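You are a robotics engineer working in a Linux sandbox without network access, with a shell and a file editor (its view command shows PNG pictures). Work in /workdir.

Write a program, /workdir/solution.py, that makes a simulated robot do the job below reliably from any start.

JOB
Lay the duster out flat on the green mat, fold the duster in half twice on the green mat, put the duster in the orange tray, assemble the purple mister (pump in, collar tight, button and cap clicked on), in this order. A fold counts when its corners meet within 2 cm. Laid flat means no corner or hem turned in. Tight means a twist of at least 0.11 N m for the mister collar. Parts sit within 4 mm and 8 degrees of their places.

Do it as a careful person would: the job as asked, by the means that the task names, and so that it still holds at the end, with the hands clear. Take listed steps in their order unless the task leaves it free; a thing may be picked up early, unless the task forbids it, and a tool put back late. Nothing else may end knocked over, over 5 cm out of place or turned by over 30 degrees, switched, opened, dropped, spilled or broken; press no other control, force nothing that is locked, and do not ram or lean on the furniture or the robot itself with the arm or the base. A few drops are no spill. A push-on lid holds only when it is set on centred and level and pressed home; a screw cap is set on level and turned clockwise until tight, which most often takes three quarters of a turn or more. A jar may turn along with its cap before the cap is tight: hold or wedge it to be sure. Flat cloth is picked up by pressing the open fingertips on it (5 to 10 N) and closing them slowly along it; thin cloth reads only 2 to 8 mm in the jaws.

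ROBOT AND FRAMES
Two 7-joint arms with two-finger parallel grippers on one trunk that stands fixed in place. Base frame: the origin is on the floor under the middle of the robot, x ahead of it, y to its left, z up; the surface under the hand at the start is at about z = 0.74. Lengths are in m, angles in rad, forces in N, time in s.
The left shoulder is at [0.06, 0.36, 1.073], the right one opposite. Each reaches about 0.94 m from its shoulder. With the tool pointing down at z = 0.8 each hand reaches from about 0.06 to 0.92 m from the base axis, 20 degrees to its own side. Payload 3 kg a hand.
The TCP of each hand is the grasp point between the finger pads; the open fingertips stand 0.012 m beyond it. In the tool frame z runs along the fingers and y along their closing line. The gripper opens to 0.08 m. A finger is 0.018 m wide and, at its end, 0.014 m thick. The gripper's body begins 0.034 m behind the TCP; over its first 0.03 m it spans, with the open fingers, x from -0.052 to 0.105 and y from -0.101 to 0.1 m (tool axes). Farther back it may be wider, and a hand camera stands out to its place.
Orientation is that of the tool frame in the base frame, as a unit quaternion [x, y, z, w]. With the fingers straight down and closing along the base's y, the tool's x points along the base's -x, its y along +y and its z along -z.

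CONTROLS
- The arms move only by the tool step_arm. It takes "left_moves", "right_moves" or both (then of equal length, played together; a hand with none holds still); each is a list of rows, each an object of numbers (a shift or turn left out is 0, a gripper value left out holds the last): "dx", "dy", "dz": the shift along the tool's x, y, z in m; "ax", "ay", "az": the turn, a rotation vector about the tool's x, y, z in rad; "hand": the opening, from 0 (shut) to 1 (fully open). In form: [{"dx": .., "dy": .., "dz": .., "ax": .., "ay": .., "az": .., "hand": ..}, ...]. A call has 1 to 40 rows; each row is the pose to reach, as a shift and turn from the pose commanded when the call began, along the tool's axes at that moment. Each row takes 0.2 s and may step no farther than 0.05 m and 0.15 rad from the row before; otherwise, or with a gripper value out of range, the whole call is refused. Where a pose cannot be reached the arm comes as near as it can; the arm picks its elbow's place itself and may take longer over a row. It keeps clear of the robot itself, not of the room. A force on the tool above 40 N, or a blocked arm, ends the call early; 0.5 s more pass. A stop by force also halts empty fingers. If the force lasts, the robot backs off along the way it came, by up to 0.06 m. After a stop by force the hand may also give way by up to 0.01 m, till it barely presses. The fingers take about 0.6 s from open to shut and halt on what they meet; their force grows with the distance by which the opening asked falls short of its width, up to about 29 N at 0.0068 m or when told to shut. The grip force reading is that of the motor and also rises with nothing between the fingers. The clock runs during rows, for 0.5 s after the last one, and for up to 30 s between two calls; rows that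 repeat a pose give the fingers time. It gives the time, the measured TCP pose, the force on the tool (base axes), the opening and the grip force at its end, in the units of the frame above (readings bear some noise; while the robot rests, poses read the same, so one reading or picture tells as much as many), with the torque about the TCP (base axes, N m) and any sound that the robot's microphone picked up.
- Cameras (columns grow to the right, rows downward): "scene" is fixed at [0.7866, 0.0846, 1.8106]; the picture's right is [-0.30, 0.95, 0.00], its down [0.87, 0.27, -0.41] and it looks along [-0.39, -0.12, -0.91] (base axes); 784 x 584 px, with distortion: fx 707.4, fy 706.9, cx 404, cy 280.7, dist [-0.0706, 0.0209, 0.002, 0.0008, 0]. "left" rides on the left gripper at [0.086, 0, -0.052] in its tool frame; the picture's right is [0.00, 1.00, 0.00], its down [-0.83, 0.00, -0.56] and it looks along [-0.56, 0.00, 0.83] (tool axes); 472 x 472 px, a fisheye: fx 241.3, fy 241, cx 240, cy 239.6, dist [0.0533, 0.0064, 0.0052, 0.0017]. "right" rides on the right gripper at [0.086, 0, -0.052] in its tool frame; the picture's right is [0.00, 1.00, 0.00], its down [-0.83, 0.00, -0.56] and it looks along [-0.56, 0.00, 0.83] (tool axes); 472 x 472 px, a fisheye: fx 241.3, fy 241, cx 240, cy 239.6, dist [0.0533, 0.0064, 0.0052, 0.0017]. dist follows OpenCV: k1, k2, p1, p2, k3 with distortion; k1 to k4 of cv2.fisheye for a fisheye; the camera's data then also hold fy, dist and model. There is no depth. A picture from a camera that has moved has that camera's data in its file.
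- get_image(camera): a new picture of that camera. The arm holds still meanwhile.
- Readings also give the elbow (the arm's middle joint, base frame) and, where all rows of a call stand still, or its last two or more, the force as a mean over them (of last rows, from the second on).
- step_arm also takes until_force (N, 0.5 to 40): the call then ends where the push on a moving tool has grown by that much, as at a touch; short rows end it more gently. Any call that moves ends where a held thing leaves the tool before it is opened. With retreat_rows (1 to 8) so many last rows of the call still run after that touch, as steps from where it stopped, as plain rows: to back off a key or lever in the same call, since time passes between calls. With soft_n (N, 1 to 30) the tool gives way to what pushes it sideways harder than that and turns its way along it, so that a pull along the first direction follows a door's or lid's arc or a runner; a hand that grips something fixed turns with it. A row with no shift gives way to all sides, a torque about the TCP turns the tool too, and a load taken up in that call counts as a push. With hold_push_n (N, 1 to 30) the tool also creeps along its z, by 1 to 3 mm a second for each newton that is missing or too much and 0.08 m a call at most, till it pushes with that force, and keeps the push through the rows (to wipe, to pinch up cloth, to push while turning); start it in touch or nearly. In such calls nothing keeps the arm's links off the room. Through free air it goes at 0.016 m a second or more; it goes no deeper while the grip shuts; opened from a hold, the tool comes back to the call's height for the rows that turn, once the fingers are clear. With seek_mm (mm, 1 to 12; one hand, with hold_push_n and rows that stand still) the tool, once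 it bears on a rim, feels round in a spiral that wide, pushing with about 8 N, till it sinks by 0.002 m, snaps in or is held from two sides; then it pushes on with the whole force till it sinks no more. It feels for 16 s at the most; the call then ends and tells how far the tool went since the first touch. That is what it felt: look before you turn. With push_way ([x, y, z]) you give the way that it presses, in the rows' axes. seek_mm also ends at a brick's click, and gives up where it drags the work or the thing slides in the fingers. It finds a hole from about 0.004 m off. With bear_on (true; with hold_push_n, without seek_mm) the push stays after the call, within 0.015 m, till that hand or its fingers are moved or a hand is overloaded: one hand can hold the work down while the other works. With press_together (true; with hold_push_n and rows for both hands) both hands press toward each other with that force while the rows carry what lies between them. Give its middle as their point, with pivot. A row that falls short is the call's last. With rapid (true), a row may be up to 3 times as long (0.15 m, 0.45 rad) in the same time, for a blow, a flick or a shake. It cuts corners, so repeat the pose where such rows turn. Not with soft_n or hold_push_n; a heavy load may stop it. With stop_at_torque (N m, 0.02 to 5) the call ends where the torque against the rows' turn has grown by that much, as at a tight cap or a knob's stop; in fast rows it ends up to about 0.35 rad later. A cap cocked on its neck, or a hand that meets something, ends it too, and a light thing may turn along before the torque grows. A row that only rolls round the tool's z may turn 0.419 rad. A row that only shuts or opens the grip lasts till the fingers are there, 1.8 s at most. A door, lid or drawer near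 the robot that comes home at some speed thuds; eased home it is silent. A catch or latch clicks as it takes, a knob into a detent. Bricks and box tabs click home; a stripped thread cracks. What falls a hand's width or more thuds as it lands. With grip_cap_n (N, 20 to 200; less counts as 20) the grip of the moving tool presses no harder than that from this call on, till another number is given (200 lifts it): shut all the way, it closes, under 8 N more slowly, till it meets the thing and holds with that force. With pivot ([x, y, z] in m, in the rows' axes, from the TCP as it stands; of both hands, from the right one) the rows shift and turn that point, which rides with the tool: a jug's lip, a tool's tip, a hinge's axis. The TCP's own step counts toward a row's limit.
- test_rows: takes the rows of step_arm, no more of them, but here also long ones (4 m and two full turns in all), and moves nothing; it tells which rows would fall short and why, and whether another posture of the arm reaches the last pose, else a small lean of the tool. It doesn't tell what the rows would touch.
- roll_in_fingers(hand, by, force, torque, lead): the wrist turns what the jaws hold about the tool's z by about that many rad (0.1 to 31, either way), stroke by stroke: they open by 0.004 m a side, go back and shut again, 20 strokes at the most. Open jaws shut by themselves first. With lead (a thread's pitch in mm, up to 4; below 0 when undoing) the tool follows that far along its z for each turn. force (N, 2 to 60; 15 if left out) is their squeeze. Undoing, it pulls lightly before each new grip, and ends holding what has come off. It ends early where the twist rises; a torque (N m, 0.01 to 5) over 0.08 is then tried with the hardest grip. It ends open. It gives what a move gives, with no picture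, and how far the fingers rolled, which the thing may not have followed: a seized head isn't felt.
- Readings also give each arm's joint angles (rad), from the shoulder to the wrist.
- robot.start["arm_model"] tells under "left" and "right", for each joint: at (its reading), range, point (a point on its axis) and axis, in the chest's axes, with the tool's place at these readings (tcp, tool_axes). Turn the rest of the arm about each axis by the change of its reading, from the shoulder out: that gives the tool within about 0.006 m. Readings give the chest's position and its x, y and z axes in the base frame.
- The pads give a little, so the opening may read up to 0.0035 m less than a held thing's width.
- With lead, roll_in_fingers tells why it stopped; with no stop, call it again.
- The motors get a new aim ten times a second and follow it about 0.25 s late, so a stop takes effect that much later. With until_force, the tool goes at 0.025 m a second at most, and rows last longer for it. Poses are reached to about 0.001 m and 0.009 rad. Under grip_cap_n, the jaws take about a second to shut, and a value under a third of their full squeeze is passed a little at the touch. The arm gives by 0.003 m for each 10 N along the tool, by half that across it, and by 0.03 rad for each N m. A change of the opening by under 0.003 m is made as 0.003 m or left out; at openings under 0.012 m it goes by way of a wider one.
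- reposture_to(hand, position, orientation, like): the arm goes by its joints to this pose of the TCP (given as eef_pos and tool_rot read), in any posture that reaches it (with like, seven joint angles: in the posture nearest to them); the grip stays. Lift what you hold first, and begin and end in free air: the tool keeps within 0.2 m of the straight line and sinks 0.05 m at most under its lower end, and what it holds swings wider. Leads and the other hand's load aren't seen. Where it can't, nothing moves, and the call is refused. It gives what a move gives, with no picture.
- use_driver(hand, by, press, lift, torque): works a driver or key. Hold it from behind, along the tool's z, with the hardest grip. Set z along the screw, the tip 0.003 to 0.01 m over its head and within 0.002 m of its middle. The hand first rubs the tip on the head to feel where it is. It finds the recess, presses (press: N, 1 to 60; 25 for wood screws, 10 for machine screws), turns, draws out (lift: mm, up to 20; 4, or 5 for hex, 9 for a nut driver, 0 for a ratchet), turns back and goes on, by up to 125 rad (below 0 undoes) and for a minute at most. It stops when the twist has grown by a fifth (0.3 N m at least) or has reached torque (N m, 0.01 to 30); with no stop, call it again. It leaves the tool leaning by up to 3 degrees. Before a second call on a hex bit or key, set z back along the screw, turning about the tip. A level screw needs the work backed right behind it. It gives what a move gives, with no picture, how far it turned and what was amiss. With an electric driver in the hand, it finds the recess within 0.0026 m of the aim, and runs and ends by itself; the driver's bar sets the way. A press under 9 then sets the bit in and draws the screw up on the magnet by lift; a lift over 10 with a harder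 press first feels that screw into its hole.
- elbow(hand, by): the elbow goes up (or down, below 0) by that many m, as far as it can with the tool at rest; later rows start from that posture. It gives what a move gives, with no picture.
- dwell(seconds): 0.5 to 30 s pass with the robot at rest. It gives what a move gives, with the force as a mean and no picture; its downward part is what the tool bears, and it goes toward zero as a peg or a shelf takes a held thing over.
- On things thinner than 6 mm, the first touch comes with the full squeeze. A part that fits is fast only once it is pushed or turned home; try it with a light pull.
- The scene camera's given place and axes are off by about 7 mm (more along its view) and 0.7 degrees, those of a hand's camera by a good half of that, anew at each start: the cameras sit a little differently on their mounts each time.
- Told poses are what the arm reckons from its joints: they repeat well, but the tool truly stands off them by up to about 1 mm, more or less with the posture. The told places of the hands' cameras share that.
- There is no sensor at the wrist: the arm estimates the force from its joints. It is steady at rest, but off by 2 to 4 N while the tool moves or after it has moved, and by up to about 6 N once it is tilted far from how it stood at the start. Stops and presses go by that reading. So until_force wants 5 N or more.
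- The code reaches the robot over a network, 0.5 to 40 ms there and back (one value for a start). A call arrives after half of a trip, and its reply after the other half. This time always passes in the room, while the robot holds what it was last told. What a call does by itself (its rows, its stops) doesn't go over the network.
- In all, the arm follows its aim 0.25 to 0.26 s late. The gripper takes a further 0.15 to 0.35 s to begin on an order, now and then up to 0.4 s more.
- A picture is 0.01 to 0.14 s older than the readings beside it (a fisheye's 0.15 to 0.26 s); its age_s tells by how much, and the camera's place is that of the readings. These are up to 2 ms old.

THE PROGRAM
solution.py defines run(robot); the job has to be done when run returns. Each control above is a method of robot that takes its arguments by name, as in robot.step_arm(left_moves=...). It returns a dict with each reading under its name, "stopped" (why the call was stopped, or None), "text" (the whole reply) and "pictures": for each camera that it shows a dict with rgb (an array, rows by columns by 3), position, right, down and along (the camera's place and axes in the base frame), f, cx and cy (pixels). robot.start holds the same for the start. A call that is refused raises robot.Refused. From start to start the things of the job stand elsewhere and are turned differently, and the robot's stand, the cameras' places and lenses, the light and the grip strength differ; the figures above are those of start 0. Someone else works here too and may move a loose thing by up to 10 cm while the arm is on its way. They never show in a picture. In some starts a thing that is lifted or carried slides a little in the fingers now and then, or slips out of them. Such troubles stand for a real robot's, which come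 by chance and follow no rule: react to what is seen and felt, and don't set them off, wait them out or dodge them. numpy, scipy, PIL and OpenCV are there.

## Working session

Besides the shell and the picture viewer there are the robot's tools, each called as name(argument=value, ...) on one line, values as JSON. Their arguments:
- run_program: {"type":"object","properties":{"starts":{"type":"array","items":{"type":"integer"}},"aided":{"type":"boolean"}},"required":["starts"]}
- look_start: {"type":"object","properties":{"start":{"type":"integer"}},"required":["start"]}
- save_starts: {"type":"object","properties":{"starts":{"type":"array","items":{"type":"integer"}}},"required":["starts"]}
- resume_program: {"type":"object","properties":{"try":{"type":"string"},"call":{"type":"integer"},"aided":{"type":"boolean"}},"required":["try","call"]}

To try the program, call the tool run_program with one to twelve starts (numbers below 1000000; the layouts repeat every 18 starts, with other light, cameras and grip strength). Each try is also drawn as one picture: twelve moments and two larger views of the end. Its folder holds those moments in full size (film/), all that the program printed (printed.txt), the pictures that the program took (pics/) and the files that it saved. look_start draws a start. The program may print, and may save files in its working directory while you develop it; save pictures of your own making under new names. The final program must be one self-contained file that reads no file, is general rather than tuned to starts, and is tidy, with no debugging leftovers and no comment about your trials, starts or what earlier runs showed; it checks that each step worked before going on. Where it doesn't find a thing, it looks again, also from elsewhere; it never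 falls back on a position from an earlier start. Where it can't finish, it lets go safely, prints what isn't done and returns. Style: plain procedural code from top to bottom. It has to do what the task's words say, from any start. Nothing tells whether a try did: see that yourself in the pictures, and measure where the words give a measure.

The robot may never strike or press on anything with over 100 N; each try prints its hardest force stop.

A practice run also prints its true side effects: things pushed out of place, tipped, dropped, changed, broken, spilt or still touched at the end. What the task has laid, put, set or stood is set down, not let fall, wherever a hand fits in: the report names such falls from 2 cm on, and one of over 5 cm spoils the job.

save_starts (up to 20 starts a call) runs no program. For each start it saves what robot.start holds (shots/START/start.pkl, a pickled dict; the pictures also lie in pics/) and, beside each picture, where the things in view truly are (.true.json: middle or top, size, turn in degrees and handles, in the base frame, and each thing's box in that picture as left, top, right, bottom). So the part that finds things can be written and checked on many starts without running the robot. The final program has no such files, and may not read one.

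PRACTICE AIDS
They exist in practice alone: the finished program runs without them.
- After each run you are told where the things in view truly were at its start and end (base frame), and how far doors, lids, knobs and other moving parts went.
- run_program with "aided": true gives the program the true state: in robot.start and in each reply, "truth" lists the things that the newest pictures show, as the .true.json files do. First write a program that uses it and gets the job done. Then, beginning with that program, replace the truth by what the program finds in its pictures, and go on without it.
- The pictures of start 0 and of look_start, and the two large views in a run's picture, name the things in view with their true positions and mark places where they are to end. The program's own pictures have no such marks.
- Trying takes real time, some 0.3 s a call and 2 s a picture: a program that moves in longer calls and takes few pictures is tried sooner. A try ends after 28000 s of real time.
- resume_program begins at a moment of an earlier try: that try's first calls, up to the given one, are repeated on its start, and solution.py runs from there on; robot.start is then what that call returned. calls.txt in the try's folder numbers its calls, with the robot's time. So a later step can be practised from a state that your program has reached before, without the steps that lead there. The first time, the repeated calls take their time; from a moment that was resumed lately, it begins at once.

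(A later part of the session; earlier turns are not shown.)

```bash
cd /workdir; cat src/10_motion.py src/15_hand.py src/40_cloth_see.py; cat dev/e30.py dev/devhead.py dev/show.py
```

```text
import cv2
import numpy as np
from scipy import ndimage
from scipy.optimize import least_squares
from scipy.spatial.transform import Rotation

cv2.setNumThreads(1)

TABLE = 0.74
TIP = 0.012                     # the fingertips stand this far beyond the TCP
FULL_OPEN = 0.08
HANDS = ("left", "right")
SIDE = {"left": 1.0, "right": -1.0}
SHOULDER = {"left": np.array([0.06, 0.36, 1.073]), "right": np.array([0.06, -0.36, 1.073])}
DOWN = np.diag([-1.0, 1.0, -1.0])
UP = np.array([0.0, 0.0, 1.0])

now = {}                        # the robot, its latest readings and what has been measured so far


# ---------------------------------------------------------------- poses
# A pose is [x, y, z, yaw, lean_x, lean_y]: the tool points down, is turned by yaw about the vertical
# (its camera then lies toward yaw + pi) and is leaned by a level rotation vector.

def unit(v):
    v = np.asarray(v, float)
    return v / (np.linalg.norm(v) + 1e-12)


def heading(angle):
    return np.array([np.cos(angle), np.sin(angle)])


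def bearing(v):
    return float(np.arctan2(v[1], v[0]))


def wrap(angle):
    return (angle + np.pi) % (2 * np.pi) - np.pi


def turned(vector):
    return Rotation.from_rotvec(vector).as_matrix()


def pose(xy, z, yaw, pitch=0.0, roll=0.0):
    """A positive pitch raises the hand's camera."""
    lean = pitch * heading(yaw + np.pi / 2) - roll * heading(yaw)
    return np.array([xy[0], xy[1], z, yaw, lean[0], lean[1]])


def shifted(q, by):
    return q + np.r_[by, np.zeros(6 - len(by))]


def axes(q):
    return turned([q[4], q[5], 0.0]) @ turned([0.0, 0.0, q[3]]) @ DOWN


def middle_yaw(hand, q):
    """The yaw at which the last joint is in the middle of its range."""
    wrist = q[:3] - 0.207 * axes(q)[:, 2]
    return bearing(wrist - SHOULDER[hand]) - SIDE[hand] * 0.9


def unwound(hand, q):
    """The same pose with the yaw counted so that the wrist can turn to it."""
    middle = middle_yaw(hand, q)
    return np.r_[q[:3], middle + wrap(q[3] - middle), q[4:]]


def pose_of(hand, point, matrix):
    swing = np.cross(-UP, matrix[:, 2])
    lean = unit(swing) * np.arctan2(np.linalg.norm(swing), -matrix[2, 2])
    upright = turned(-lean) @ matrix @ DOWN
    return unwound(hand, np.r_[point, bearing(upright[:, 0]), lean[:2]])


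def tool(hand):
    return pose_of(hand, np.array(now[hand + "_eef_pos"]), Rotation.from_quat(now[hand + "_tool_rot"]).as_matrix())


def stretch(hand, q):
    """The distance from the shoulder to the wrist."""
    along = axes(q)[:, 2]
    back = SHOULDER[hand] - (q[:3] - 0.207 * along)
    return float(np.linalg.norm(back - 0.088 * unit(back - along * (back @ along))))


def can_reach(hand, q):
    return 0.24 < stretch(hand, q) < 0.705 and abs(wrap(q[3] - middle_yaw(hand, q))) < 2.35


def leaned_to_reach(hand, q):
    """The pose, with the fingers leaning outward as far as the arm needs to get there."""
    out = unit((q[:3] - SHOULDER[hand])[:2])
    for lean in np.arange(0.0, 1.1, 0.02):
        trial = shifted(q, [0, 0, 0, 0, lean * out[1], -lean * out[0]])
        if stretch(hand, trial) < 0.69:
            break
    return trial


def arm_frames(hand, joints):
    """A point on each joint's axis, these axes, and the tool's place and axes."""
    model = now["arm_model"][hand]
    matrix, shift = np.array(now["chest axes"], float).T, np.array(now["chest position"], float)
    points, spins = np.array(model["point"]), np.array(model["axis"])
    steps = turned(spins * (joints - model["at"])[:, None])
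    for i, step in enumerate(steps):
        point = points[i].copy()
        points[i], spins[i] = shift + matrix @ point, matrix @ spins[i]
        shift, matrix = shift + matrix @ (point - step @ point), matrix @ step
    return points, spins, shift + matrix @ model["tcp"], matrix @ np.array(model["tool_axes"]).T


def posture(hand, q):
    """Joint angles for the pose, with the elbow up and no joint near its end; None if there are none."""
    low, high = np.array(now["arm_model"][hand]["range"]).T
    joints = np.array([0.5, 0.1, 0.0, 2.0, 0.0, 1.05, -0.4])
    start = pose_of(hand, *arm_frames(hand, joints)[2:])
    for share in np.r_[np.linspace(0.07, 1.0, 14), np.ones(26)]:
        aim = start + (unwound(hand, q) - start) * share
        points, spins, place, matrix = arm_frames(hand, joints)
        error = np.r_[aim[:3] - place, Rotation.from_matrix(axes(aim) @ matrix.T).as_rotvec()]
        jacobian = np.r_[np.cross(spins, place - points).T, spins.T]
        inverse = jacobian.T @ np.linalg.inv(jacobian @ jacobian.T + 2e-4 * np.eye(6))
        spare = np.linalg.svd(jacobian)[2][-1]
        pull = -0.5 * ((2 * joints - low - high) / (high - low)) ** 9 - 0.3 * joints * [0, 0, 1, 0, 0, 0, 0]
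        change = inverse @ error + spare * (spare @ pull)
        joints = np.clip(joints + change / max(1.0, 2 * np.abs(change).max()), low + 0.04, high - 0.04)
    return joints if np.linalg.norm(error[:3]) < 0.002 and np.linalg.norm(error[3:]) < 0.01 else None


# ---------------------------------------------------------------- moving

def order(control, **arguments):
    started = time.time()  #dev
    reply = getattr(now["robot"], control)(**arguments)
    now.update({name: value for name, value in reply.items() if name != "pictures"})
    log_call(control, arguments, reply, started)  #dev
    return reply


def opening(hand):
    return now[hand + "_gripper_width"]


def row_to(start, goal, width=None):
    back = axes(start).T
    change = np.r_[back @ (goal[:3] - start[:3]), Rotation.from_matrix(back @ axes(goal)).as_rotvec()]
    row = dict(zip(("dx", "dy", "dz", "ax", "ay", "az"), map(float, change)))
    if width is not None:
        row["hand"] = float(np.clip(width / FULL_OPEN, 0.0, 1.0))
    return row


def follow(paths, step=0.08, turn=0.3, widths=None, rest=0, **options):
    """Move the hands together through their lists of poses. Returns why they were stopped, or None."""
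    widths = widths or {}
    last = {hand: tool(hand) for hand in paths}
    track = []
    for goals in zip(*paths.values()):
        goals = dict(zip(paths, goals))
        count = max(max(np.linalg.norm((goals[h] - last[h])[:3]) / step, np.linalg.norm((goals[h] - last[h])[3:]) / turn)
                    for h in paths)
        count = max(1, int(np.ceil(count - 0.02)))
        track += [{h: last[h] + (goals[h] - last[h]) * (i + 1) / count for h in paths} for i in range(count)]
        last = goals
    track += [last] * rest
    if step > 0.048 or turn > 0.145:
        options["rapid"] = True
    while track:
        start = {hand: tool(hand) for hand in paths}
        count = 1
        while count < min(40, len(track)) and all(np.linalg.norm((track[count][h] - start[h])[3:]) < 3.0 for h in paths):
            count += 1
        rows = {h + "_moves": [row_to(start[h], goals[h], widths.get(h)) for goals in track[:count]] for h in paths}
        aim, track = track[count - 1], track[count:]
        if order("step_arm", **rows, **options)["stopped"]:
            return now["stopped"]
        if any(np.linalg.norm(gap[:3]) > 0.02 or np.linalg.norm(gap[3:]) > 0.1 for gap in (tool(h) - aim[h] for h in paths)):
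            return "out of reach"
    return None


def move(hand, *goals, width=None, **options):
    return follow({hand: list(goals)}, widths={hand: width}, **options)


def creep(hand, *goals, step=0.03, **options):
    return move(hand, *goals, step=step, turn=0.14, **options)


def set_jaws(widths, rows=1, **options):
    moves = {hand + "_moves": [{"hand": float(np.clip(width / FULL_OPEN, 0.0, 1.0))}] * rows for hand, width in widths.items()}
    return order("step_arm", **moves, **options)


def swing(hand, q):
    """Go to a pose through free air, and into a good posture for it."""
    joints = posture(hand, q)
    try:
        if joints is not None:
            return order("reposture_to", hand=hand, position=q[:3].tolist(), like=joints.tolist(),
                         orientation=Rotation.from_matrix(axes(q)).as_quat().tolist())["stopped"]
    except now["robot"].Refused as error:
        log("REFUSED", hand, q.round(3), joints.round(2), error)  #dev
        pass
    log("NO POSTURE", hand, q.round(3), joints)  #dev
    return move(hand, unwound(hand, q))


def raised(hand, q, height):
    return leaned_to_reach(hand, np.r_[q[:2], height, q[3:]]) if q[2] < height - 0.005 else q


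def travel(goals, height=0.98, widths=None, **options):
    """Up to a safe height, across, and down to the goals."""
    far = {hand: q for hand, q in goals.items() if np.abs((unwound(hand, q) - tool(hand)) * [10, 10, 0, 1, 1, 1]).max() > 0.1}
    low = {hand: [raised(hand, tool(hand), height)] for hand in far if tool(hand)[2] < height - 0.005}
    stop = follow(low) if low else None
    if all(tool(hand)[2] > min(0.9, height - 0.01) for hand in low):
        stop = None
    for hand, goal in far.items():
        stop = stop or swing(hand, raised(hand, goal, height))
    return stop or follow({hand: [unwound(hand, goal)] for hand, goal in goals.items()}, widths=widths, **options)


def parking(hand):
    return pose([0.40, SIDE[hand] * 0.42 + now.get("mat", [0.0, 0.1])[1]], 1.08, 0.0)


# ---------------------------------------------------------------- the hand's shape, in the tool frame

def block(x, y, z):
    lines = [np.linspace(low, high, int(np.ceil((high - low) / 0.009)) + 1) for low, high in (x, y, z)]
    grid = np.stack(np.meshgrid(*lines, indexing="ij"), -1)
    shell = np.ones(grid.shape[:3], bool)
    shell[1:-1, 1:-1, 1:-1] = False
    return grid[shell]


BODY = np.concatenate([block((-0.021, 0.021), (-0.102, 0.102), (-0.07, -0.034)),
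                       block((-0.032, 0.032), (-0.102, 0.102), (-0.105, -0.07)),
                       block((-0.053, -0.028), (-0.017, 0.017), (-0.078, -0.038)),
                       block((0.073, 0.109), (-0.016, 0.016), (-0.08, -0.044)),
                       block((0.03, 0.073), (-0.012, 0.012), (-0.1, -0.06)),
                       block((-0.045, 0.045), (-0.045, 0.045), (-0.2, -0.105)),
                       block((-0.07, -0.03), (-0.07, -0.03), (-0.14, -0.1))])
FINGER = np.array([[x, share * np.interp(z, [-0.034, 0.0, TIP], [0.026, 0.016, 0.014]), z]
                   for x in (-0.0095, -0.003, 0.003, 0.0095) for share in (0.0, 0.33, 0.67, 1.0)
                   for z in np.linspace(-0.034, TIP, 9)])


def body_points(q):
    return q[:3] + BODY @ axes(q).T


def finger_points(q, width):
    one = FINGER + [0.0, width / 2, 0.0]
    return q[:3] + np.concatenate([one, one * [1, -1, 1]]) @ axes(q).T


# ---------------------------------------------------------------- seeing the duster

def on_mat(points, margin=0.0):
    mat = now["mat"]
    offset = np.asarray(points)[..., :2] - mat[:2]
    return np.maximum(np.abs(offset @ heading(mat[2])), np.abs(offset @ heading(mat[2] + np.pi / 2))) < mat[3] - margin


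def cell_places(view):
    return to_world(view, np.stack(np.meshgrid(*map(np.arange, view["seen"].shape[::-1])), -1))


def cloth_view(shot, centre=None, z=MAT_TOP + 0.002):
    """A top view with the duster's mask, or None where it isn't to be seen."""
    view = top_view(shot, now["mat"][:2] if centre is None else centre, 0.29, z)
    red, blue, light = tints(view["rgb"])
    mat = on_mat(cell_places(view), 0.004) & view["seen"]
    green = mat & (red < -0.35)
    bare = np.median(red[green]) if green.sum() > 500 else -0.65
    dyed = opened((red > 0.3) & (blue > -0.2) & (blue < 0.25) & view["seen"], 1)
    woven = closed(dyed, 14)
    mask = opened(np.where(mat, (red > 0.55 * bare) & (blue < 0.3) & grown(dyed, 24), woven), 2)
    found = [p for p in patches(mask, 3000) if (p & dyed).sum() > 0.35 * p.sum()]
    if not found:
        return None
    view.update(mask=ndimage.binary_fill_holes(found[0]), red=red, light=light)
    return view


def cloth_rim(view):
    """The outline, counter-clockwise, with a point every millimetre."""
    rim = to_world(view, ndimage.gaussian_filter1d(outline(view["mask"]), 2.0, axis=0, mode="wrap"))
    rim = rim if cv2.contourArea(rim.astype(np.float32), True) > 0 else rim[::-1]
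    run = np.r_[0.0, np.cumsum(np.linalg.norm(np.diff(rim, axis=0), axis=1))]
    return np.stack([np.interp(np.arange(0.0, run[-1], 0.001), run, rim[:, k]) for k in (0, 1)], 1)


def cloth_tips(view, most=99):
    """The outline's tips, counter-clockwise: where their two edges would meet, the ways along these, and the outline to the next tip.
    Where there are too many, those are left out that add the least to the area between them."""
    rim = cloth_rim(view)
    ahead, behind = np.roll(rim, -35, 0) - rim, np.roll(rim, 35, 0) - rim
    angles = (np.arctan2(behind[:, 1], behind[:, 0]) - np.arctan2(ahead[:, 1], ahead[:, 0])) % (2 * np.pi)
    found = np.flatnonzero((angles == ndimage.minimum_filter1d(angles, 70, mode="wrap")) & (angles < 2.25))
    while len(found) > most:
        found = np.delete(found, np.argmax([cv2.contourArea(np.delete(rim[found], i, 0).astype(np.float32)) for i in range(len(found))]))
    tips = []
    for index, following in zip(found, np.r_[found[1:], found[:1] + len(rim)]):
        runs = [rim[(index + way * np.arange(14, 72)) % len(rim)] for way in (1, -1)]
        ways = [np.linalg.svd(run - run.mean(0), full_matrices=False)[2][0] for run in runs]
        ways = [way * np.sign(way @ (run[-1] - run[0])) for way, run in zip(ways, runs)]
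        steps = np.linalg.lstsq(np.c_[ways[0], -ways[1]], runs[1].mean(0) - runs[0].mean(0), rcond=None)[0]
        meeting = runs[0].mean(0) + steps[0] * ways[0]
        blunt = np.linalg.norm(meeting - rim[index])
        tips.append({"at": meeting if blunt < 0.02 else rim[index], "end": rim[index], "ahead": ways[0], "behind": ways[1],
                     "blunt": blunt, "angle": (bearing(ways[1]) - bearing(ways[0])) % (2 * np.pi), "edge": rim[np.arange(index, following) % len(rim)]})
    return tips


def is_corner(tip, leeway=1.0):
    return abs(tip["angle"] - np.pi / 2) < 0.3 * leeway and tip["blunt"] < 0.012 * leeway


def cloth_edges(view, most=99):
    """The edges from tip to tip: both tips, the length, how far the outline strays from it, and the way into the cloth."""
    tips = cloth_tips(view, most)
    edges = []
    for first, second in zip(tips, tips[1:] + tips[:1]):
        inward = bearing(second["at"] - first["at"]) + np.pi / 2
        edges.append({"tips": (first, second), "length": np.linalg.norm(second["at"] - first["at"]), "inward": wrap(inward),
                      "stray": np.abs((first["edge"] - first["at"]) @ heading(inward)).max()})
    return edges


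def cloth_area(view):
    return view["mask"].sum() * view["cell"] ** 2


def run(robot):
    begin(robot); find_mat(robot.start); now['most']=2; now['top'],now['under']=(1.5,-2.3) if start_number()%36<18 else (1.36,-1.3)
    make_way_for('right')
    now['tray']=look_for_tray(); now['bottle']=look_for_bottle()
    v=lay_flat()
    if v is None: log('RESULT not flat'); return
    log('RESULT flat',now['npic'],'call',now['calls'],'t',now['time'])
    if not fold_once(v):
        log('RESULT MISS fold1'); give_up_grips(); show(look_at_duster()); return
    v=look_at_duster(); show(v,'fold1'); c=np.array(truth('duster')['own_corners'])
    d=np.linalg.norm(c[:,None]-c,axis=2)+np.eye(4)
    log('RESULT fold1',now['npic'],'call',now['calls'],(d.min(1)*1000).round(),*gaps(np.pi/4))
    if not fold_again(v):
        log('RESULT MISS fold2'); give_up_grips(); show(look_at_duster()); return
    v=look_at_duster(); show(v,'fold2')
    log('RESULT fold2',now['npic'],'call',now['calls'],*gaps(bearing(now['tray'][0]-now['mat'][:2])+np.pi/4))
    now['peek']=1
    if not draw_into_tray(v): log('RESULT MISS carry')
    t=truth('duster tray')['top']
    p=look_from('right',view_pose('right',t,1.0,0.0,0.4,0.03)); log('RESULT tray',now['npic'],*gaps(0),truth('duster'))
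import time, pickle, os, sys
def log(*a):
    with open('log.txt', 'a') as f: print(*a, file=f)
def truth(name):
    d = [x for x in now.get('truth', []) if x['name'] == name]
    return d[0] if d else None
def log_call(control, arguments, reply, started):
    now['calls'] = now.get('calls', 0) + 1
    with open('moves.pkl', 'ab') as f: pickle.dump((control, arguments, {k: v for k, v in reply.items() if k.startswith(('left_', 'right_', 'time', 'stopped'))}), f)
    if control == 'get_image':
        log(f"#{now['calls']} image {arguments['camera']} -> p{now.get('npic', 0) + 1:03d}"); return
    hs = [h for h in HANDS if h + '_moves' in arguments or arguments.get('hand') == h]
    opts = {k: v for k, v in arguments.items() if not k.endswith('_moves') and k != 'rapid'}
    n = max([len(v) for k, v in arguments.items() if k.endswith('_moves')] + [0])
    s = f"#{now['calls']} t={now['time']:.1f} ({time.time() - started:.0f}s) {control if control != 'step_arm' else ''} n{n} {opts or ''}"
    for h in hs:
        s += f" {h[0].upper()} {np.round(tool(h)[:3], 4).tolist()} {np.round(tool(h)[3:], 2).tolist()} F{now[h + '_force']} w{opening(h)} J{np.round(now[h + '_joint angles'], 1).tolist()}"
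    extra = [l for l in reply['text'].split('\n') if not l.startswith(('time', 'left_', 'right_', 'chest', 'left joints', 'right joints', 'truth'))]
    log(s, ('| ' + ' '.join(extra)[:260]) if extra else '')
def keep_picture(shot):
    now['npic'] = now.get('npic', 0) + 1
    pickle.dump(dict(shot, truth=now.get('truth'), mat=now.get('mat'), mount=now.get('mount'), cream=now.get('cream'), call=now['calls']), open(f"p{now['npic']:03d}.pkl", 'wb'))
def begin(robot):
    now.clear(); now.update({k: v for k, v in robot.start.items() if k != 'pictures'}, robot=robot)
def start_number():
    return int(os.getcwd().split('start')[-1])
def restore(run, n):
    p = pickle.load(open(f'/workdir/runs/{run}/p{n:03d}.pkl', 'rb')); now['mat'] = p['mat']; now['mount'] = p['mount']
    get_cream(run, p)
def get_cream(run, p):
    if p.get('cream'): now['cream'] = p['cream']; return
    if now.get('cream_of') == run.split('_')[1]: return
    import glob
    for r in [run] + [os.path.basename(d) for d in sorted(glob.glob('/workdir/runs/*_' + run.split('_')[1]))[::-1]]:
        if not os.path.exists(f'/workdir/runs/{r}/p008.pkl'): continue
        ps = [pickle.load(open(f'/workdir/runs/{r}/p{n:03d}.pkl', 'rb')) for n in range(1, 9)]
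        if ps[0].get('mount') is None and [q['camera'][0] for q in ps] == list('rrrrllll'):
            measure_table_colour(ps); now['cream_of'] = run.split('_')[1]; return
def show(v,tag='flat?'):
    if v is None: log('LOOK',now['npic'],tag,'call',now['calls'],'t',now['time'],0); return
    log('LOOK',now['npic'],tag,'call',now['calls'],'t',now['time'],round(cloth_area(v)/0.09,3),[(int(e['length']*1000),int(e['stray']*1000)) for e in cloth_edges(v)],truth('duster'))
def gaps(way):
    c=np.array(truth('duster')['own_corners']); m=c.mean(0)
    return 'along',((c-m)[:,:2]@heading(way)*1000).round(),'across',((c-m)[:,:2]@heading(way+np.pi/2)*1000).round(),'max',round(1000*max(np.linalg.norm(a-b) for a in c for b in c))
```

```bash
cd /workdir; awk '/RESULT fold1/{f=1} f' runs/050_start9/log.txt | cut -c1-220 | head -50
```

```text
RESULT fold1 22 call 173 [4. 4. 9. 9.] along [ 2.  3. -6.  1.] across [-151. -147.  151.  146.] max 302
#174 t=264.2 (5s) reposture_to n0 {'hand': 'left', 'position': [0.6725594976989423, 0.18730510631991737, 0.98], 'like': [0.1430670210499516, 0.5515660208229934, 0.0025180651444923698, 1.5155486055326675, 0.43984719047312
#175 t=266.4 (3s) reposture_to n0 {'hand': 'right', 'position': [0.5564216196249891, 0.0682977589337433, 0.98], 'like': [0.7091182707622942, 0.29217964531359736, 0.0009243017558483863, 2.037046983790134, 0.06038230436033
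#176 t=267.9 (2s)  n2  L [0.6724, 0.1876, 0.8197] [-2.34, -0.39, 0.38] F[0.0, 1.0, 0.7] w0.0701 J[0.1, 0.8, 0.0, 1.6, 0.4, 1.2, -2.4] R [0.5555, 0.0685, 0.8184] [0.8, 0.24, -0.23] F[-0.9, 0.8, -2.2] w0.0301 J[0.7, 0.6, 0
#177 t=269.3 (2s)  n2  R [0.5564, 0.0676, 0.799] [0.8, 0.24, -0.23] F[-1.2, -0.7, -1.5] w0.045 J[0.7, 0.7, 0.0, 2.0, 0.0, 0.1, -0.1] 
#178 t=270.0 (1s)  n1  R [0.5569, 0.0693, 0.7711] [0.8, 0.24, -0.23] F[-1.9, -0.7, 0.1] w0.045 J[0.7, 0.7, 0.1, 2.0, 0.0, 0.1, -0.1] 
#179 t=271.3 (4s)  n4  R [0.5564, 0.0679, 0.7575] [0.8, 0.24, -0.23] F[-0.7, -0.1, 3.8] w0.045 J[0.7, 0.8, 0.0, 2.0, 0.0, 0.1, -0.1] 
#180 t=273.2 (6s)  n1  R [0.5562, 0.0675, 0.7576] [0.79, 0.23, -0.23] F[-0.7, 0.0, -0.4] w0.0 J[0.7, 0.8, 0.0, 2.0, 0.0, 0.1, -0.1] | stops so far: 1, the hardest at 40 N stopped in row 1 (right hand): the force on the t
#181 t=273.9 (2s)  n1  R [0.556, 0.0676, 0.7575] [0.79, 0.23, -0.23] F[-1.2, -0.4, -0.4] w0.0 J[0.7, 0.8, 0.0, 2.0, 0.0, 0.1, -0.1] | stops so far: 1, the hardest at 40 N
PINCH -0.002 [('right', 0.7575, 0.0, -0.4)]
#182 t=275.3 (3s)  n1  R [0.556, 0.0676, 0.7575] [0.79, 0.23, -0.23] F[-1.3, -0.2, -0.8] w0.0446 J[0.7, 0.8, 0.0, 2.0, 0.0, 0.1, -0.1] | stops so far: 1, the hardest at 40 N
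#183 t=276.2 (2s)  n2  R [0.5558, 0.0679, 0.7576] [0.79, 0.23, -0.23] F[-3.0, -1.8, 3.4] w0.0445 J[0.7, 0.8, 0.0, 2.0, 0.0, 0.1, -0.1] | stops so far: 1, the hardest at 40 N
#184 t=281.7 (14s)  n1  R [0.556, 0.0684, 0.7576] [0.79, 0.23, -0.23] F[-1.9, -0.6, 4.3] w0.0 J[0.7, 0.8, 0.0, 2.0, 0.0, 0.1, -0.1] | stops so far: 1, the hardest at 40 N
PINCH -0.003 [('right', 0.7576, 0.0, 4.3)]
#185 t=283.4 (5s)  n1  R [0.5558, 0.0683, 0.7576] [0.79, 0.23, -0.23] F[-1.5, 0.1, -0.6] w0.0445 J[0.7, 0.8, 0.0, 2.0, 0.0, 0.1, -0.1] | stops so far: 1, the hardest at 40 N
#186 t=284.4 (4s)  n2  R [0.5563, 0.0683, 0.7576] [0.8, 0.24, -0.23] F[-3.8, -3.8, 6.9] w0.0442 J[0.7, 0.8, 0.0, 2.0, 0.0, 0.1, -0.1] | stops so far: 1, the hardest at 40 N
#187 t=285.7 (4s)  n1  R [0.5568, 0.0675, 0.7576] [0.8, 0.24, -0.24] F[-1.8, 0.1, 0.4] w0.0054 J[0.7, 0.8, 0.0, 2.0, 0.0, 0.1, -0.1] | stops so far: 2, the hardest at 40 N stopped in row 1 (right hand): the force on the 
#188 t=286.4 (2s)  n1  R [0.5581, 0.0668, 0.7576] [0.8, 0.24, -0.24] F[-0.7, 0.7, -0.9] w0.0 J[0.7, 0.8, 0.0, 2.0, 0.0, 0.1, -0.1] | stops so far: 2, the hardest at 40 N
PINCH -0.0035 [('right', 0.7576, 0.0, -0.9)]
RESULT MISS fold2
#189 t=287.6 (3s)  n3  L [0.6726, 0.1875, 0.8199] [-2.34, -0.39, 0.38] F[-0.4, 2.3, 1.4] w0.0701 J[0.1, 0.8, 0.0, 1.6, 0.4, 1.2, -2.4] R [0.5581, 0.0668, 0.7576] [0.8, 0.24, -0.24] F[-0.7, 0.7, -0.8] w0.0 J[0.7, 0.8, 0.0
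#190 t=288.7 (3s)  n1  L [0.6726, 0.1875, 0.8199] [-2.34, -0.39, 0.38] F[-0.4, 2.3, 1.3] w0.04 J[0.1, 0.8, 0.0, 1.6, 0.4, 1.2, -2.4] | stops so far: 2, the hardest at 40 N
#191 t=289.6 (3s)  n2  L [0.6722, 0.1873, 0.9006] [-2.34, -0.39, 0.38] F[0.6, 1.6, 0.9] w0.04 J[0.1, 0.6, 0.1, 1.6, 0.4, 1.3, -2.4] | stops so far: 2, the hardest at 40 N
#192 t=290.7 (3s)  n1  L [0.6722, 0.1873, 0.9006] [-2.34, -0.39, 0.38] F[0.6, 1.5, 1.5] w0.0 J[0.1, 0.6, 0.1, 1.6, 0.4, 1.3, -2.4] | stops so far: 2, the hardest at 40 N
#193 t=291.8 (3s)  n1  L [0.6721, 0.1873, 0.9006] [-2.34, -0.39, 0.38] F[0.6, 1.4, 1.4] w0.04 J[0.1, 0.6, 0.1, 1.6, 0.4, 1.3, -2.4] | stops so far: 2, the hardest at 40 N
#194 t=292.9 (4s)  n1  R [0.5581, 0.0668, 0.7576] [0.8, 0.24, -0.24] F[-1.4, 0.3, -1.6] w0.04 J[0.7, 0.8, 0.0, 2.0, 0.0, 0.1, -0.1] | stops so far: 2, the hardest at 40 N
#195 t=293.9 (3s)  n2  R [0.5581, 0.0661, 0.837] [0.8, 0.24, -0.23] F[-1.1, 0.2, -0.8] w0.04 J[0.7, 0.6, 0.1, 2.0, 0.0, 0.2, -0.1] | stops so far: 2, the hardest at 40 N
#196 t=295.0 (1s)  n1  R [0.5582, 0.0663, 0.8374] [0.8, 0.24, -0.24] F[-0.2, 0.6, 0.5] w0.0 J[0.7, 0.6, 0.1, 2.0, 0.0, 0.2, -0.1] | stops so far: 2, the hardest at 40 N
#197 t=296.1 (1s)  n1  R [0.5582, 0.0663, 0.8374] [0.8, 0.24, -0.24] F[-0.3, 0.7, 0.5] w0.04 J[0.7, 0.6, 0.1, 2.0, 0.0, 0.2, -0.1] | stops so far: 2, the hardest at 40 N
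#198 t=297.0 (1s)  n2  R [0.5578, 0.0656, 0.9797] [0.8, 0.24, -0.24] F[-0.2, -0.3, -1.3] w0.04 J[0.6, 0.3, 0.1, 2.0, 0.0, 0.5, -0.1] | stops so far: 2, the hardest at 40 N
#199 t=299.4 (3s) reposture_to n0 {'hand': 'right', 'position': [0.4, -0.3018279390631795, 1.08], 'like': [0.1722388650433286, -0.6526698147179151, -0.0030043515282686204, 2.658560522791453, -0.0019132923262551295, 1.135
#200 t=300.1 (2s)  n1  R [0.4002, -0.3019, 1.0799] [0.0, 0.0, 0.0] F[-0.3, 0.4, -1.4] w0.04 J[0.2, -0.6, -0.0, 2.7, -0.0, 1.1, 0.2] | stops so far: 2, the hardest at 40 N
#201 t=300.8 (1s)  n1  L [0.673, 0.1876, 0.9792] [-2.34, -0.39, 0.38] F[0.9, 2.2, 0.3] w0.04 J[0.1, 0.6, 0.1, 1.5, 0.4, 1.4, -2.3] | stops so far: 2, the hardest at 40 N
#202 t=305.1 (4s) reposture_to n0 {'hand': 'left', 'position': [0.6833254981131418, 0.11817206093682046, 1.058614850873306], 'like': [0.3285604801342524, 0.6669220240740233, -0.00045942802165240427, 1.0866746635553572, 0
#203 t=306.0 (1s)  n2  L [0.6829, 0.119, 1.0582] [0.0, -0.01, 0.36] F[0.7, 0.5, 0.5] w0.08 J[0.3, 0.7, -0.0, 1.1, 0.1, 1.7, 0.3] | stops so far: 2, the hardest at 40 N
#204 image left -> p023
LOOK 23 flat? call 204 t 306.0 0.517 [(295, 8), (152, 2), (307, 8), (151, 5)] {'name': 'duster', 'centre': [0.609, 0.122, 0.746], 'corners': [[0.453, 0.169, 0.754], [0.657, -0.036, 0.751], [0.763, 0.064, 0.746], [0.553, 
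```

```bash
cd /workdir; awk '/^def fold_again/{f=1} /^# ---/{if(f) exit} f' dev/old50.py | head -40; awk '/^def hang_and_lay/{f=1} /^def fold_once/{if(f) exit} f' dev/old50.py; cat dev/off.py | head -40; cat dev/tops.py; cat dev/sl.sh dev/lg.sh; cat src/20_camera.py | sed -n 1,127p
```

```text
"""exec this for offline work"""
import sys, glob
sys.path.insert(0, '/workdir/dev')
exec(open('/workdir/dev/devhead.py').read() + ''.join(open(f).read() for f in sorted(glob.glob('/workdir/src/*.py'))))
from mont import mont
def log(*a): print(*a)
np.set_printoptions(suppress=True, linewidth=200)
def load(run, n):
    p = pickle.load(open(f'/workdir/runs/{run}/p{n:03d}.pkl', 'rb'))
    if p.get('mount'): now['mount'] = p['mount']
    if p.get('mat') is not None: now['mat'] = p['mat']
    if p.get('mount'): get_cream(run, p)
    now['truth'] = p.get('truth') or []
    return p
def bgr(rgb, gain=1.0): return np.ascontiguousarray(np.clip(rgb[..., ::-1] * float(gain), 0, 255).astype(np.uint8))
exec(open('/workdir/dev/off.py').read())
def draw_top(p, half=0.24):
    v=cloth_view(p)
    if v is None: return np.zeros((480,480,3),np.uint8)
    im=bgr(v['rgb'],200/np.percentile(v['rgb'][v['mask']],97))
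    cv2.polylines(im,[outline(v['mask']).astype(np.int32)],True,(255,255,255),1)
    d=truth('duster')
    im=np.ascontiguousarray(im[::-1,::-1]); n=im.shape[0]-1
    P=lambda c: tuple(int(n-x) for x in to_cells(v,c))
    if os.environ.get('TIPS'):
        for t in cloth_tips(v):
            for w in ('ahead','behind'): cv2.line(im,P(t['at']),P(t['at']+0.05*t[w]),(0,255,0) if is_corner(t) else (0,140,255) if is_corner(t,1.6) else (255,0,255),2)
        for e in cloth_edges(v):
            if e['length']>0.12: cv2.putText(im,f"{e['length']*1000:.0f}/{e['stray']*1000:.0f}",P((e['tips'][0]['at']+e['tips'][1]['at'])/2+[0,0.04]),0,0.7,(255,255,255),2)
    if d:
        for i,c in enumerate(d['own_corners']):
            q=P(c); cv2.circle(im,q,4,(255,255,0),-1); cv2.putText(im,f'{i}:{(c[2]-0.743)*1000:.0f}',(q[0]+5,q[1]),0,0.6,(0,255,255),2)
    k=int(290-half*1000)
    return im[k:-k,k:-k].copy()
if __name__=='__main__':
    if os.path.exists('/workdir/v/a.png'): os.remove('/workdir/v/a.png')
    ims=[];lab=[]
    for a in sys.argv[3:]:
        run,ns=a.split(':')
        for n in ns.split(','):
            if os.path.exists(f'/workdir/runs/{run}/p{int(n):03d}.pkl'): ims.append(draw_top(load(run,int(n)))); lab.append(f'{run[9:]}:{n}')
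            elif n=='0': ims.append(np.zeros((480,480,3),np.uint8)); lab.append('')
    cv2.imwrite('/workdir/v/a.png',mont(ims,int(sys.argv[1]),float(sys.argv[2]),1,lab))
#!/bin/bash
# short one-line-per-start story: sl.sh run 'pattern' width
for d in $(ls -d runs/$1_start* | sort -t t -k3 -n); do echo "== $d"; grep -v '^#' $d/log.txt | sed -e "s/{'name.*//" -e 's/array//g' -e 's/np.float64//g' -E -e 's/([0-9]\.[0-9]{3})[0-9]+/\1/g' -e 's/ +/ /g' -e "s/['()]//g" -e 's/ flat\?//' | grep -E "$2" | cut -c1-${3:-110} | tr '\n' '|'; echo; done
#!/bin/bash
# usage: lg.sh run [pattern]  -> non-call lines of the log, truth shortened
grep -v '^#' runs/$1/log.txt | python3 -c "
import sys,re
for l in sys.stdin:
    l=re.sub(r\"\{'name': 'duster'.*?'own_corners': (\[\[.*?\]\]), 'lies_open': ([0-9.]+).*?\}\",r'\1 \2',l.rstrip())
    l=re.sub(r'(\d\.\d{4})\d+',r'\1',l); l=re.sub(r' +',' ',l).replace('array','')
    print(l[:${3:-330}])
" | grep -E "${2:-.}"
# ---------------------------------------------------------------- cameras

def picture(camera):
    shot = dict(order("get_image", camera=camera)["pictures"][camera], camera=camera)
    if camera in HANDS:
        shot["opening"] = opening(camera)
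        shot["holding"] = now[camera + "_finger_force"] > 8
        shot["tool"] = tool(camera)
    keep_picture(shot)  #dev
    return shot


def viewpoint(shot, mount=None):
    """The camera's place and its axes (as rows), with the measured error of its mount taken out."""
    if mount is None:
        mount = now.get("mount", {}).get(shot["camera"], np.zeros(6))
    u, _, v = np.linalg.svd(np.array([shot["right"], shot["down"], shot["along"]], float))
    return shot["position"] + mount[:3] @ u @ v, turned(mount[3:]) @ u @ v


def fisheye_angle(angle, k):
    square = angle * angle
    return angle * (1 + square * (k[0] + square * (k[1] + square * (k[2] + square * k[3]))))


def project(shot, points, mount=None):
    place, rows = viewpoint(shot, mount)
    local = (np.asarray(points, float) - place) @ rows.T
    radius = np.hypot(local[..., 0], local[..., 1]) + 1e-12
    scale = fisheye_angle(np.arctan2(radius, local[..., 2]), shot["dist"]) / radius
    return np.stack([shot["f"] * scale * local[..., 0] + shot["cx"], shot["fy"] * scale * local[..., 1] + shot["cy"]], -1)


def rays(shot, pixels, mount=None):
    flat = (np.asarray(pixels, float) - [shot["cx"], shot["cy"]]) / [shot["f"], shot["fy"]]
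    radius = np.linalg.norm(flat, axis=-1) + 1e-12
    table = np.linspace(0.0, 1.6, 400)
    angle = np.interp(radius, fisheye_angle(table, shot["dist"]), table)
    local = np.concatenate([flat * (np.sin(angle) / radius)[..., None], np.cos(angle)[..., None]], -1)
    return local @ viewpoint(shot, mount)[1]


def on_level(shot, pixels, z, mount=None):
    place, way = viewpoint(shot, mount)[0], rays(shot, pixels, mount)
    return place + way * ((z - place[2]) / np.minimum(way[..., 2], -1e-3))[..., None]


def in_sight(shot, pixels):
    """Which pixels lie inside the lens's circle and are not covered by the hand's own body or fingers."""
    x, y = (pixels[..., 0] - shot["cx"]), (pixels[..., 1] - shot["cy"])
    size = shot["rgb"].shape
    inside = (np.abs(pixels - [size[1] / 2, size[0] / 2]) < np.array([size[1], size[0]]) / 2 - 3).all(-1)
    x, y = x / shot["f"], y / shot["fy"]
    gap = 8.6 * shot["opening"] / 2
    finger = (y > 0.21) & (np.abs(x) > gap + (0.1 if shot.get("holding") else -0.06)) & (np.abs(x) < gap + 0.22 + 0.85 * (y - 0.21))
    return inside & (np.hypot(x, y) < 1.12) & (y < 0.62 - 0.16 * x * x) & ~finger


def sample(image, pixels):
    flat = np.asarray(pixels, np.float32).reshape(-1, pixels.shape[-2], 2)
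    values = cv2.remap(image, flat[..., 0], flat[..., 1], cv2.INTER_LINEAR, borderMode=cv2.BORDER_REPLICATE)
    return values.reshape(pixels.shape[:-1] + image.shape[2:])


def top_view(shot, centre, half, z, cell=0.001):
    """The picture laid out on a level: rows run along x and columns along y."""
    line = np.arange(-half + cell / 2, half, cell)
    x, y = np.meshgrid(centre[0] + line, centre[1] + line, indexing="ij")
    pixels = project(shot, np.stack([x, y, np.full_like(x, z)], -1))
    return {"rgb": sample(shot["rgb"].astype(np.float32), pixels), "seen": in_sight(shot, pixels),
            "origin": np.array([x[0, 0], y[0, 0]]), "cell": cell}


def to_world(view, cells):
    """From (column, row) of a top view to (x, y)."""
    return view["origin"] + np.asarray(cells, float)[..., ::-1] * view["cell"]


def to_cells(view, points):
    return ((np.asarray(points, float)[..., :2] - view["origin"]) / view["cell"])[..., ::-1]


def tints(rgb, blur=1.0):
    """Redness and blueness against green, and brightness, all as logarithms."""
    logs = np.log(cv2.GaussianBlur(rgb.astype(np.float32), (0, 0), blur) + 4.0)
    return logs[..., 0] - logs[..., 1], logs[..., 2] - logs[..., 1], logs.mean(-1)


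def disc(radius):
    return cv2.getStructuringElement(cv2.MORPH_ELLIPSE, (2 * radius + 1, 2 * radius + 1))


def opened(mask, radius):
    return cv2.morphologyEx(mask.astype(np.uint8), cv2.MORPH_OPEN, disc(radius)) > 0


def closed(mask, radius):
    return cv2.morphologyEx(mask.astype(np.uint8), cv2.MORPH_CLOSE, disc(radius)) > 0


def grown(mask, radius):
    return cv2.dilate(mask.astype(np.uint8), disc(radius)) > 0


def patches(mask, least=1):
    """The connected parts of a mask, the largest first."""
    count, labels, stats, _ = cv2.connectedComponentsWithStats(mask.astype(np.uint8))
    ranked = sorted(range(1, count), key=lambda i: -stats[i, cv2.CC_STAT_AREA])
    return [labels == i for i in ranked[:12] if stats[i, cv2.CC_STAT_AREA] >= least]


def outline(mask):
    found = cv2.findContours(mask.astype(np.uint8), cv2.RETR_EXTERNAL, cv2.CHAIN_APPROX_NONE)[0]
    return max(found, key=len)[:, 0].astype(np.float32)


def view_pose(hand, xy, height, yaw=0.0, pitch=0.35, ahead=0.0):
    """The pose that puts the hand's camera at this height, over xy or so far short of it."""
    q = pose(np.asarray(xy)[:2] - ahead * heading(yaw), height, yaw, pitch)
    return leaned_to_reach(hand, shifted(q, -axes(q) @ [0.086, 0.0, -0.052]))


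def look_from(hand, q):
    travel({hand: q}, widths={hand: FULL_OPEN}, rest=1)
    return picture(hand)
```

```bash
cd /workdir; python3 dev/tops.py 4 0.7 050_start9:21,22 050_start14:23,24 050_start6:$(grep -m1 'RESULT flat' runs/050_start6/log.txt | awk '{print $3","$3+1}') 050_start20:29,30
```

```text
(no output)
```

View /workdir/v/a.png

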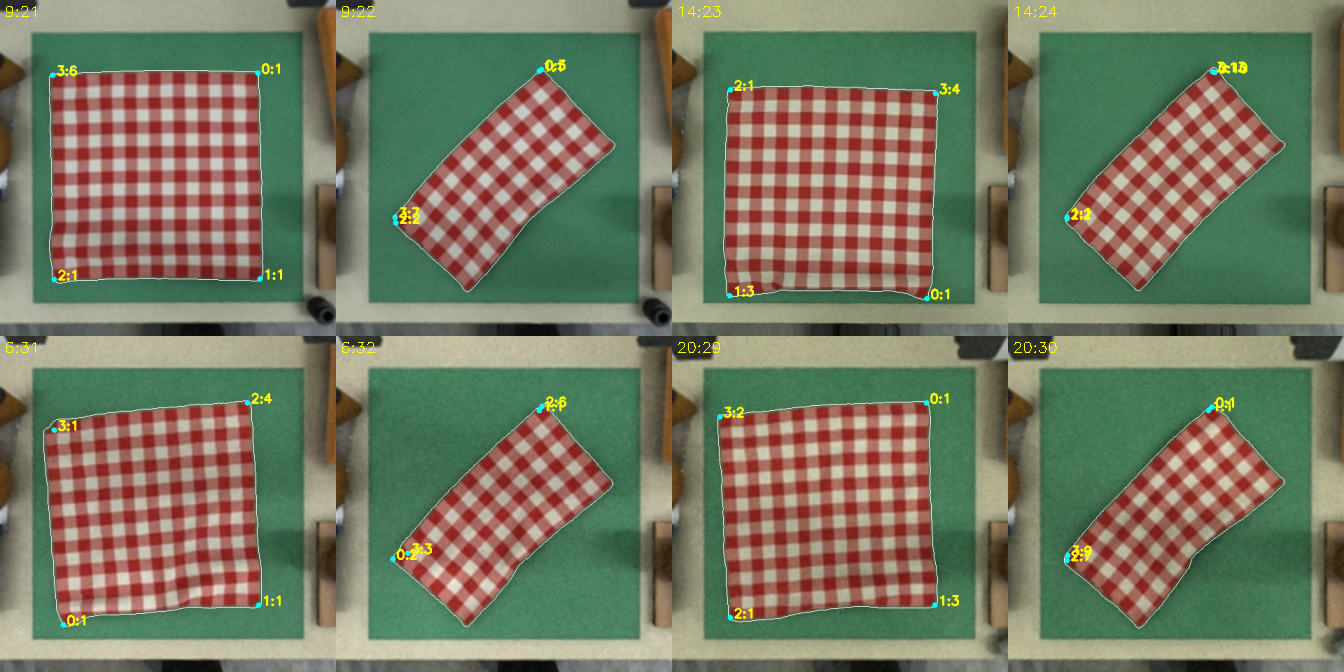

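```bash
cd /workdir; grep -n -A32 'def fold_again\|def tent' runs/035_start6/solution.py | cut -c1-200 | head -70; grep -E 'PINCH' runs/03[0-5]_start6/log.txt | cut -c1-150
```

```text
964:def fold_again(view):
965-    """A pinch takes the top layer only. So the right hand lifts the first fold, which raises a ridge of both layers for the left hand."""
966-    left, right, across = middle_line(view, -np.pi / 4)
967-    ridge = pinch_pose("left", left - 0.018 * across, [bearing(-across)], (-0.55,))
968-    fold = pinch_pose("right", right + 0.012 * across, [bearing(across)], (-0.33,))
969-    if ridge is None or fold is None:
970-        return False
971-    if travel({"left": shifted(ridge, np.r_[0.04 * across, 0.06]), "right": shifted(fold, [0, 0, 0.06])}, widths={"left": 0.07}):
972-        return False
973-    if not pinch({"right": fold}, FIRM, 0.045) or creep("right", shifted(fold, [0, 0, 0.072])):
974-        return False
975-    if creep("left", shifted(ridge, [0, 0, 0.06]), shifted(ridge, [0, 0, 0.021]), rest=1):
976-        return False
977-    if now.get("peek"): picture("left")  #dev
978-    set_jaws({"left": 0.0})
979-    if now.get("peek"): picture("left")  #dev
980-    span = hands_apart() - 0.003
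981-    return holding(HANDS) and hang_and_lay_back(span, at_mat(0.0, 0.0), -np.pi / 4, (-0.2, -0.33), 4)
982-
983-
984-# ---------------------------------------------------------------- the tray
985-
986-TRAY_SIDE, TRAY_RIM, TRAY_FLOOR = 0.21, 0.775, 0.744
987-
988-
989-def look_for_tray():
990-    """The tray's middle and turn, or None."""
991-    spots = [at_mat(0.12, -0.3), at_mat(0.0, -0.5), at_mat(0.15, -0.55), at_mat(0.1, 0.0)]
992-    for _ in range(6):
993-        spot = spots.pop(0) if spots else None
994-        if spot is None:
995-            break
996-        view = top_view(look_from("right", view_pose("right", spot, 1.15, 0.0, 0.28, 0.07)), spot, 0.4, TRAY_RIM, 0.002)
runs/030_start6/log.txt:PINCH -0.002 [('right', 0.7576, 0.0036, 5.6)]
runs/032_start6/log.txt:PINCH -0.002 [('right', 0.7575, 0.0024, 5.2)]
runs/032_start6/log.txt:PINCH -0.002 [('right', 0.7595, 0.0074, 9.8)]
runs/033_start6/log.txt:PINCH -0.002 [('right', 0.7575, 0.0043, 5.7)]
runs/033_start6/log.txt:PINCH -0.002 [('right', 0.7591, 0.0065, 8.3)]
runs/034_start6/log.txt:PINCH -0.002 [('right', 0.7579, 0.0024, 2.0)]
runs/035_start6/log.txt:PINCH -0.002 [('right', 0.7577, 0.0022, 4.1)]
runs/035_start6/log.txt:PINCH -0.002 [('right', 0.7557, 0.0043, 0.4)]
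```

```bash
cd /workdir; for s in 6 9 14 20; do grep -B1 -m1 'RESULT flat' runs/050_start$s/log.txt | head -1 | cut -c1-900; done; grep -m1 'fold1 call' runs/050_start6/log.txt | cut -c1-900
```

```text
LOOK 31 flat? call 311 t 476.1 0.959 [(294, 3), (300, 10), (293, 5), (291, 11)] {'name': 'duster', 'centre': [0.461, 0.089, 0.746], 'corners': [[0.302, 0.217, 0.744], [0.33, -0.062, 0.744], [0.619, -0.046, 0.747], [0.578, 0.242, 0.745]], 'top_z': 0.758, 'own_corners': [[0.302, 0.217, 0.744], [0.33, -0.062, 0.744], [0.619, -0.046, 0.747], [0.58, 0.23, 0.744]], 'lies_open': 0.94}
LOOK 21 flat? call 153 t 227.1 0.999 [(298, 2), (300, 4), (296, 3), (301, 4)] {'name': 'duster', 'centre': [0.612, 0.135, 0.745], 'corners': [[0.464, 0.28, 0.744], [0.465, -0.014, 0.744], [0.759, -0.011, 0.744], [0.756, 0.282, 0.749]], 'top_z': 0.753, 'own_corners': [[0.759, -0.011, 0.744], [0.465, -0.014, 0.744], [0.464, 0.28, 0.744], [0.756, 0.282, 0.749]], 'lies_open': 0.99}
LOOK 23 flat? call 176 t 263.6 0.977 [(296, 6), (299, 5), (298, 5), (291, 11)] {'name': 'duster', 'centre': [0.639, 0.132, 0.745], 'corners': [[0.493, 0.275, 0.746], [0.489, -0.007, 0.744], [0.782, -0.019, 0.747], [0.787, 0.274, 0.744]], 'top_z': 0.756, 'own_corners': [[0.489, -0.007, 0.744], [0.493, 0.275, 0.746], [0.787, 0.274, 0.744], [0.782, -0.019, 0.747]], 'lies_open': 0.96}
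LOOK 29 flat? call 269 t 404.3 0.983 [(295, 5), (306, 5), (296, 2), (300, 10)] {'name': 'duster', 'centre': [0.566, 0.136, 0.745], 'corners': [[0.412, 0.274, 0.744], [0.43, -0.018, 0.746], [0.719, -0.006, 0.744], [0.699, 0.289, 0.745]], 'top_z': 0.756, 'own_corners': [[0.719, -0.006, 0.744], [0.43, -0.018, 0.746], [0.412, 0.274, 0.744], [0.699, 0.289, 0.745]], 'lies_open': 0.97}
LOOK 32 fold1 call 334 t 512.0 0.51 [(155, 2), (312, 8), (147, 1), (292, 12)] {'name': 'duster', 'centre': [0.46, 0.074, 0.747], 'corners': [[0.306, 0.121, 0.756], [0.503, -0.082, 0.751], [0.614, 0.013, 0.749], [0.396, 0.226, 0.745]], 'top_z': 0.76, 'own_corners': [[0.396, 0.226, 0.745], [0.608, 0.017, 0.744], [0.614, 0.013, 0.749], [0.404, 0.205, 0.746]], 'lies_open': 0.49}
```

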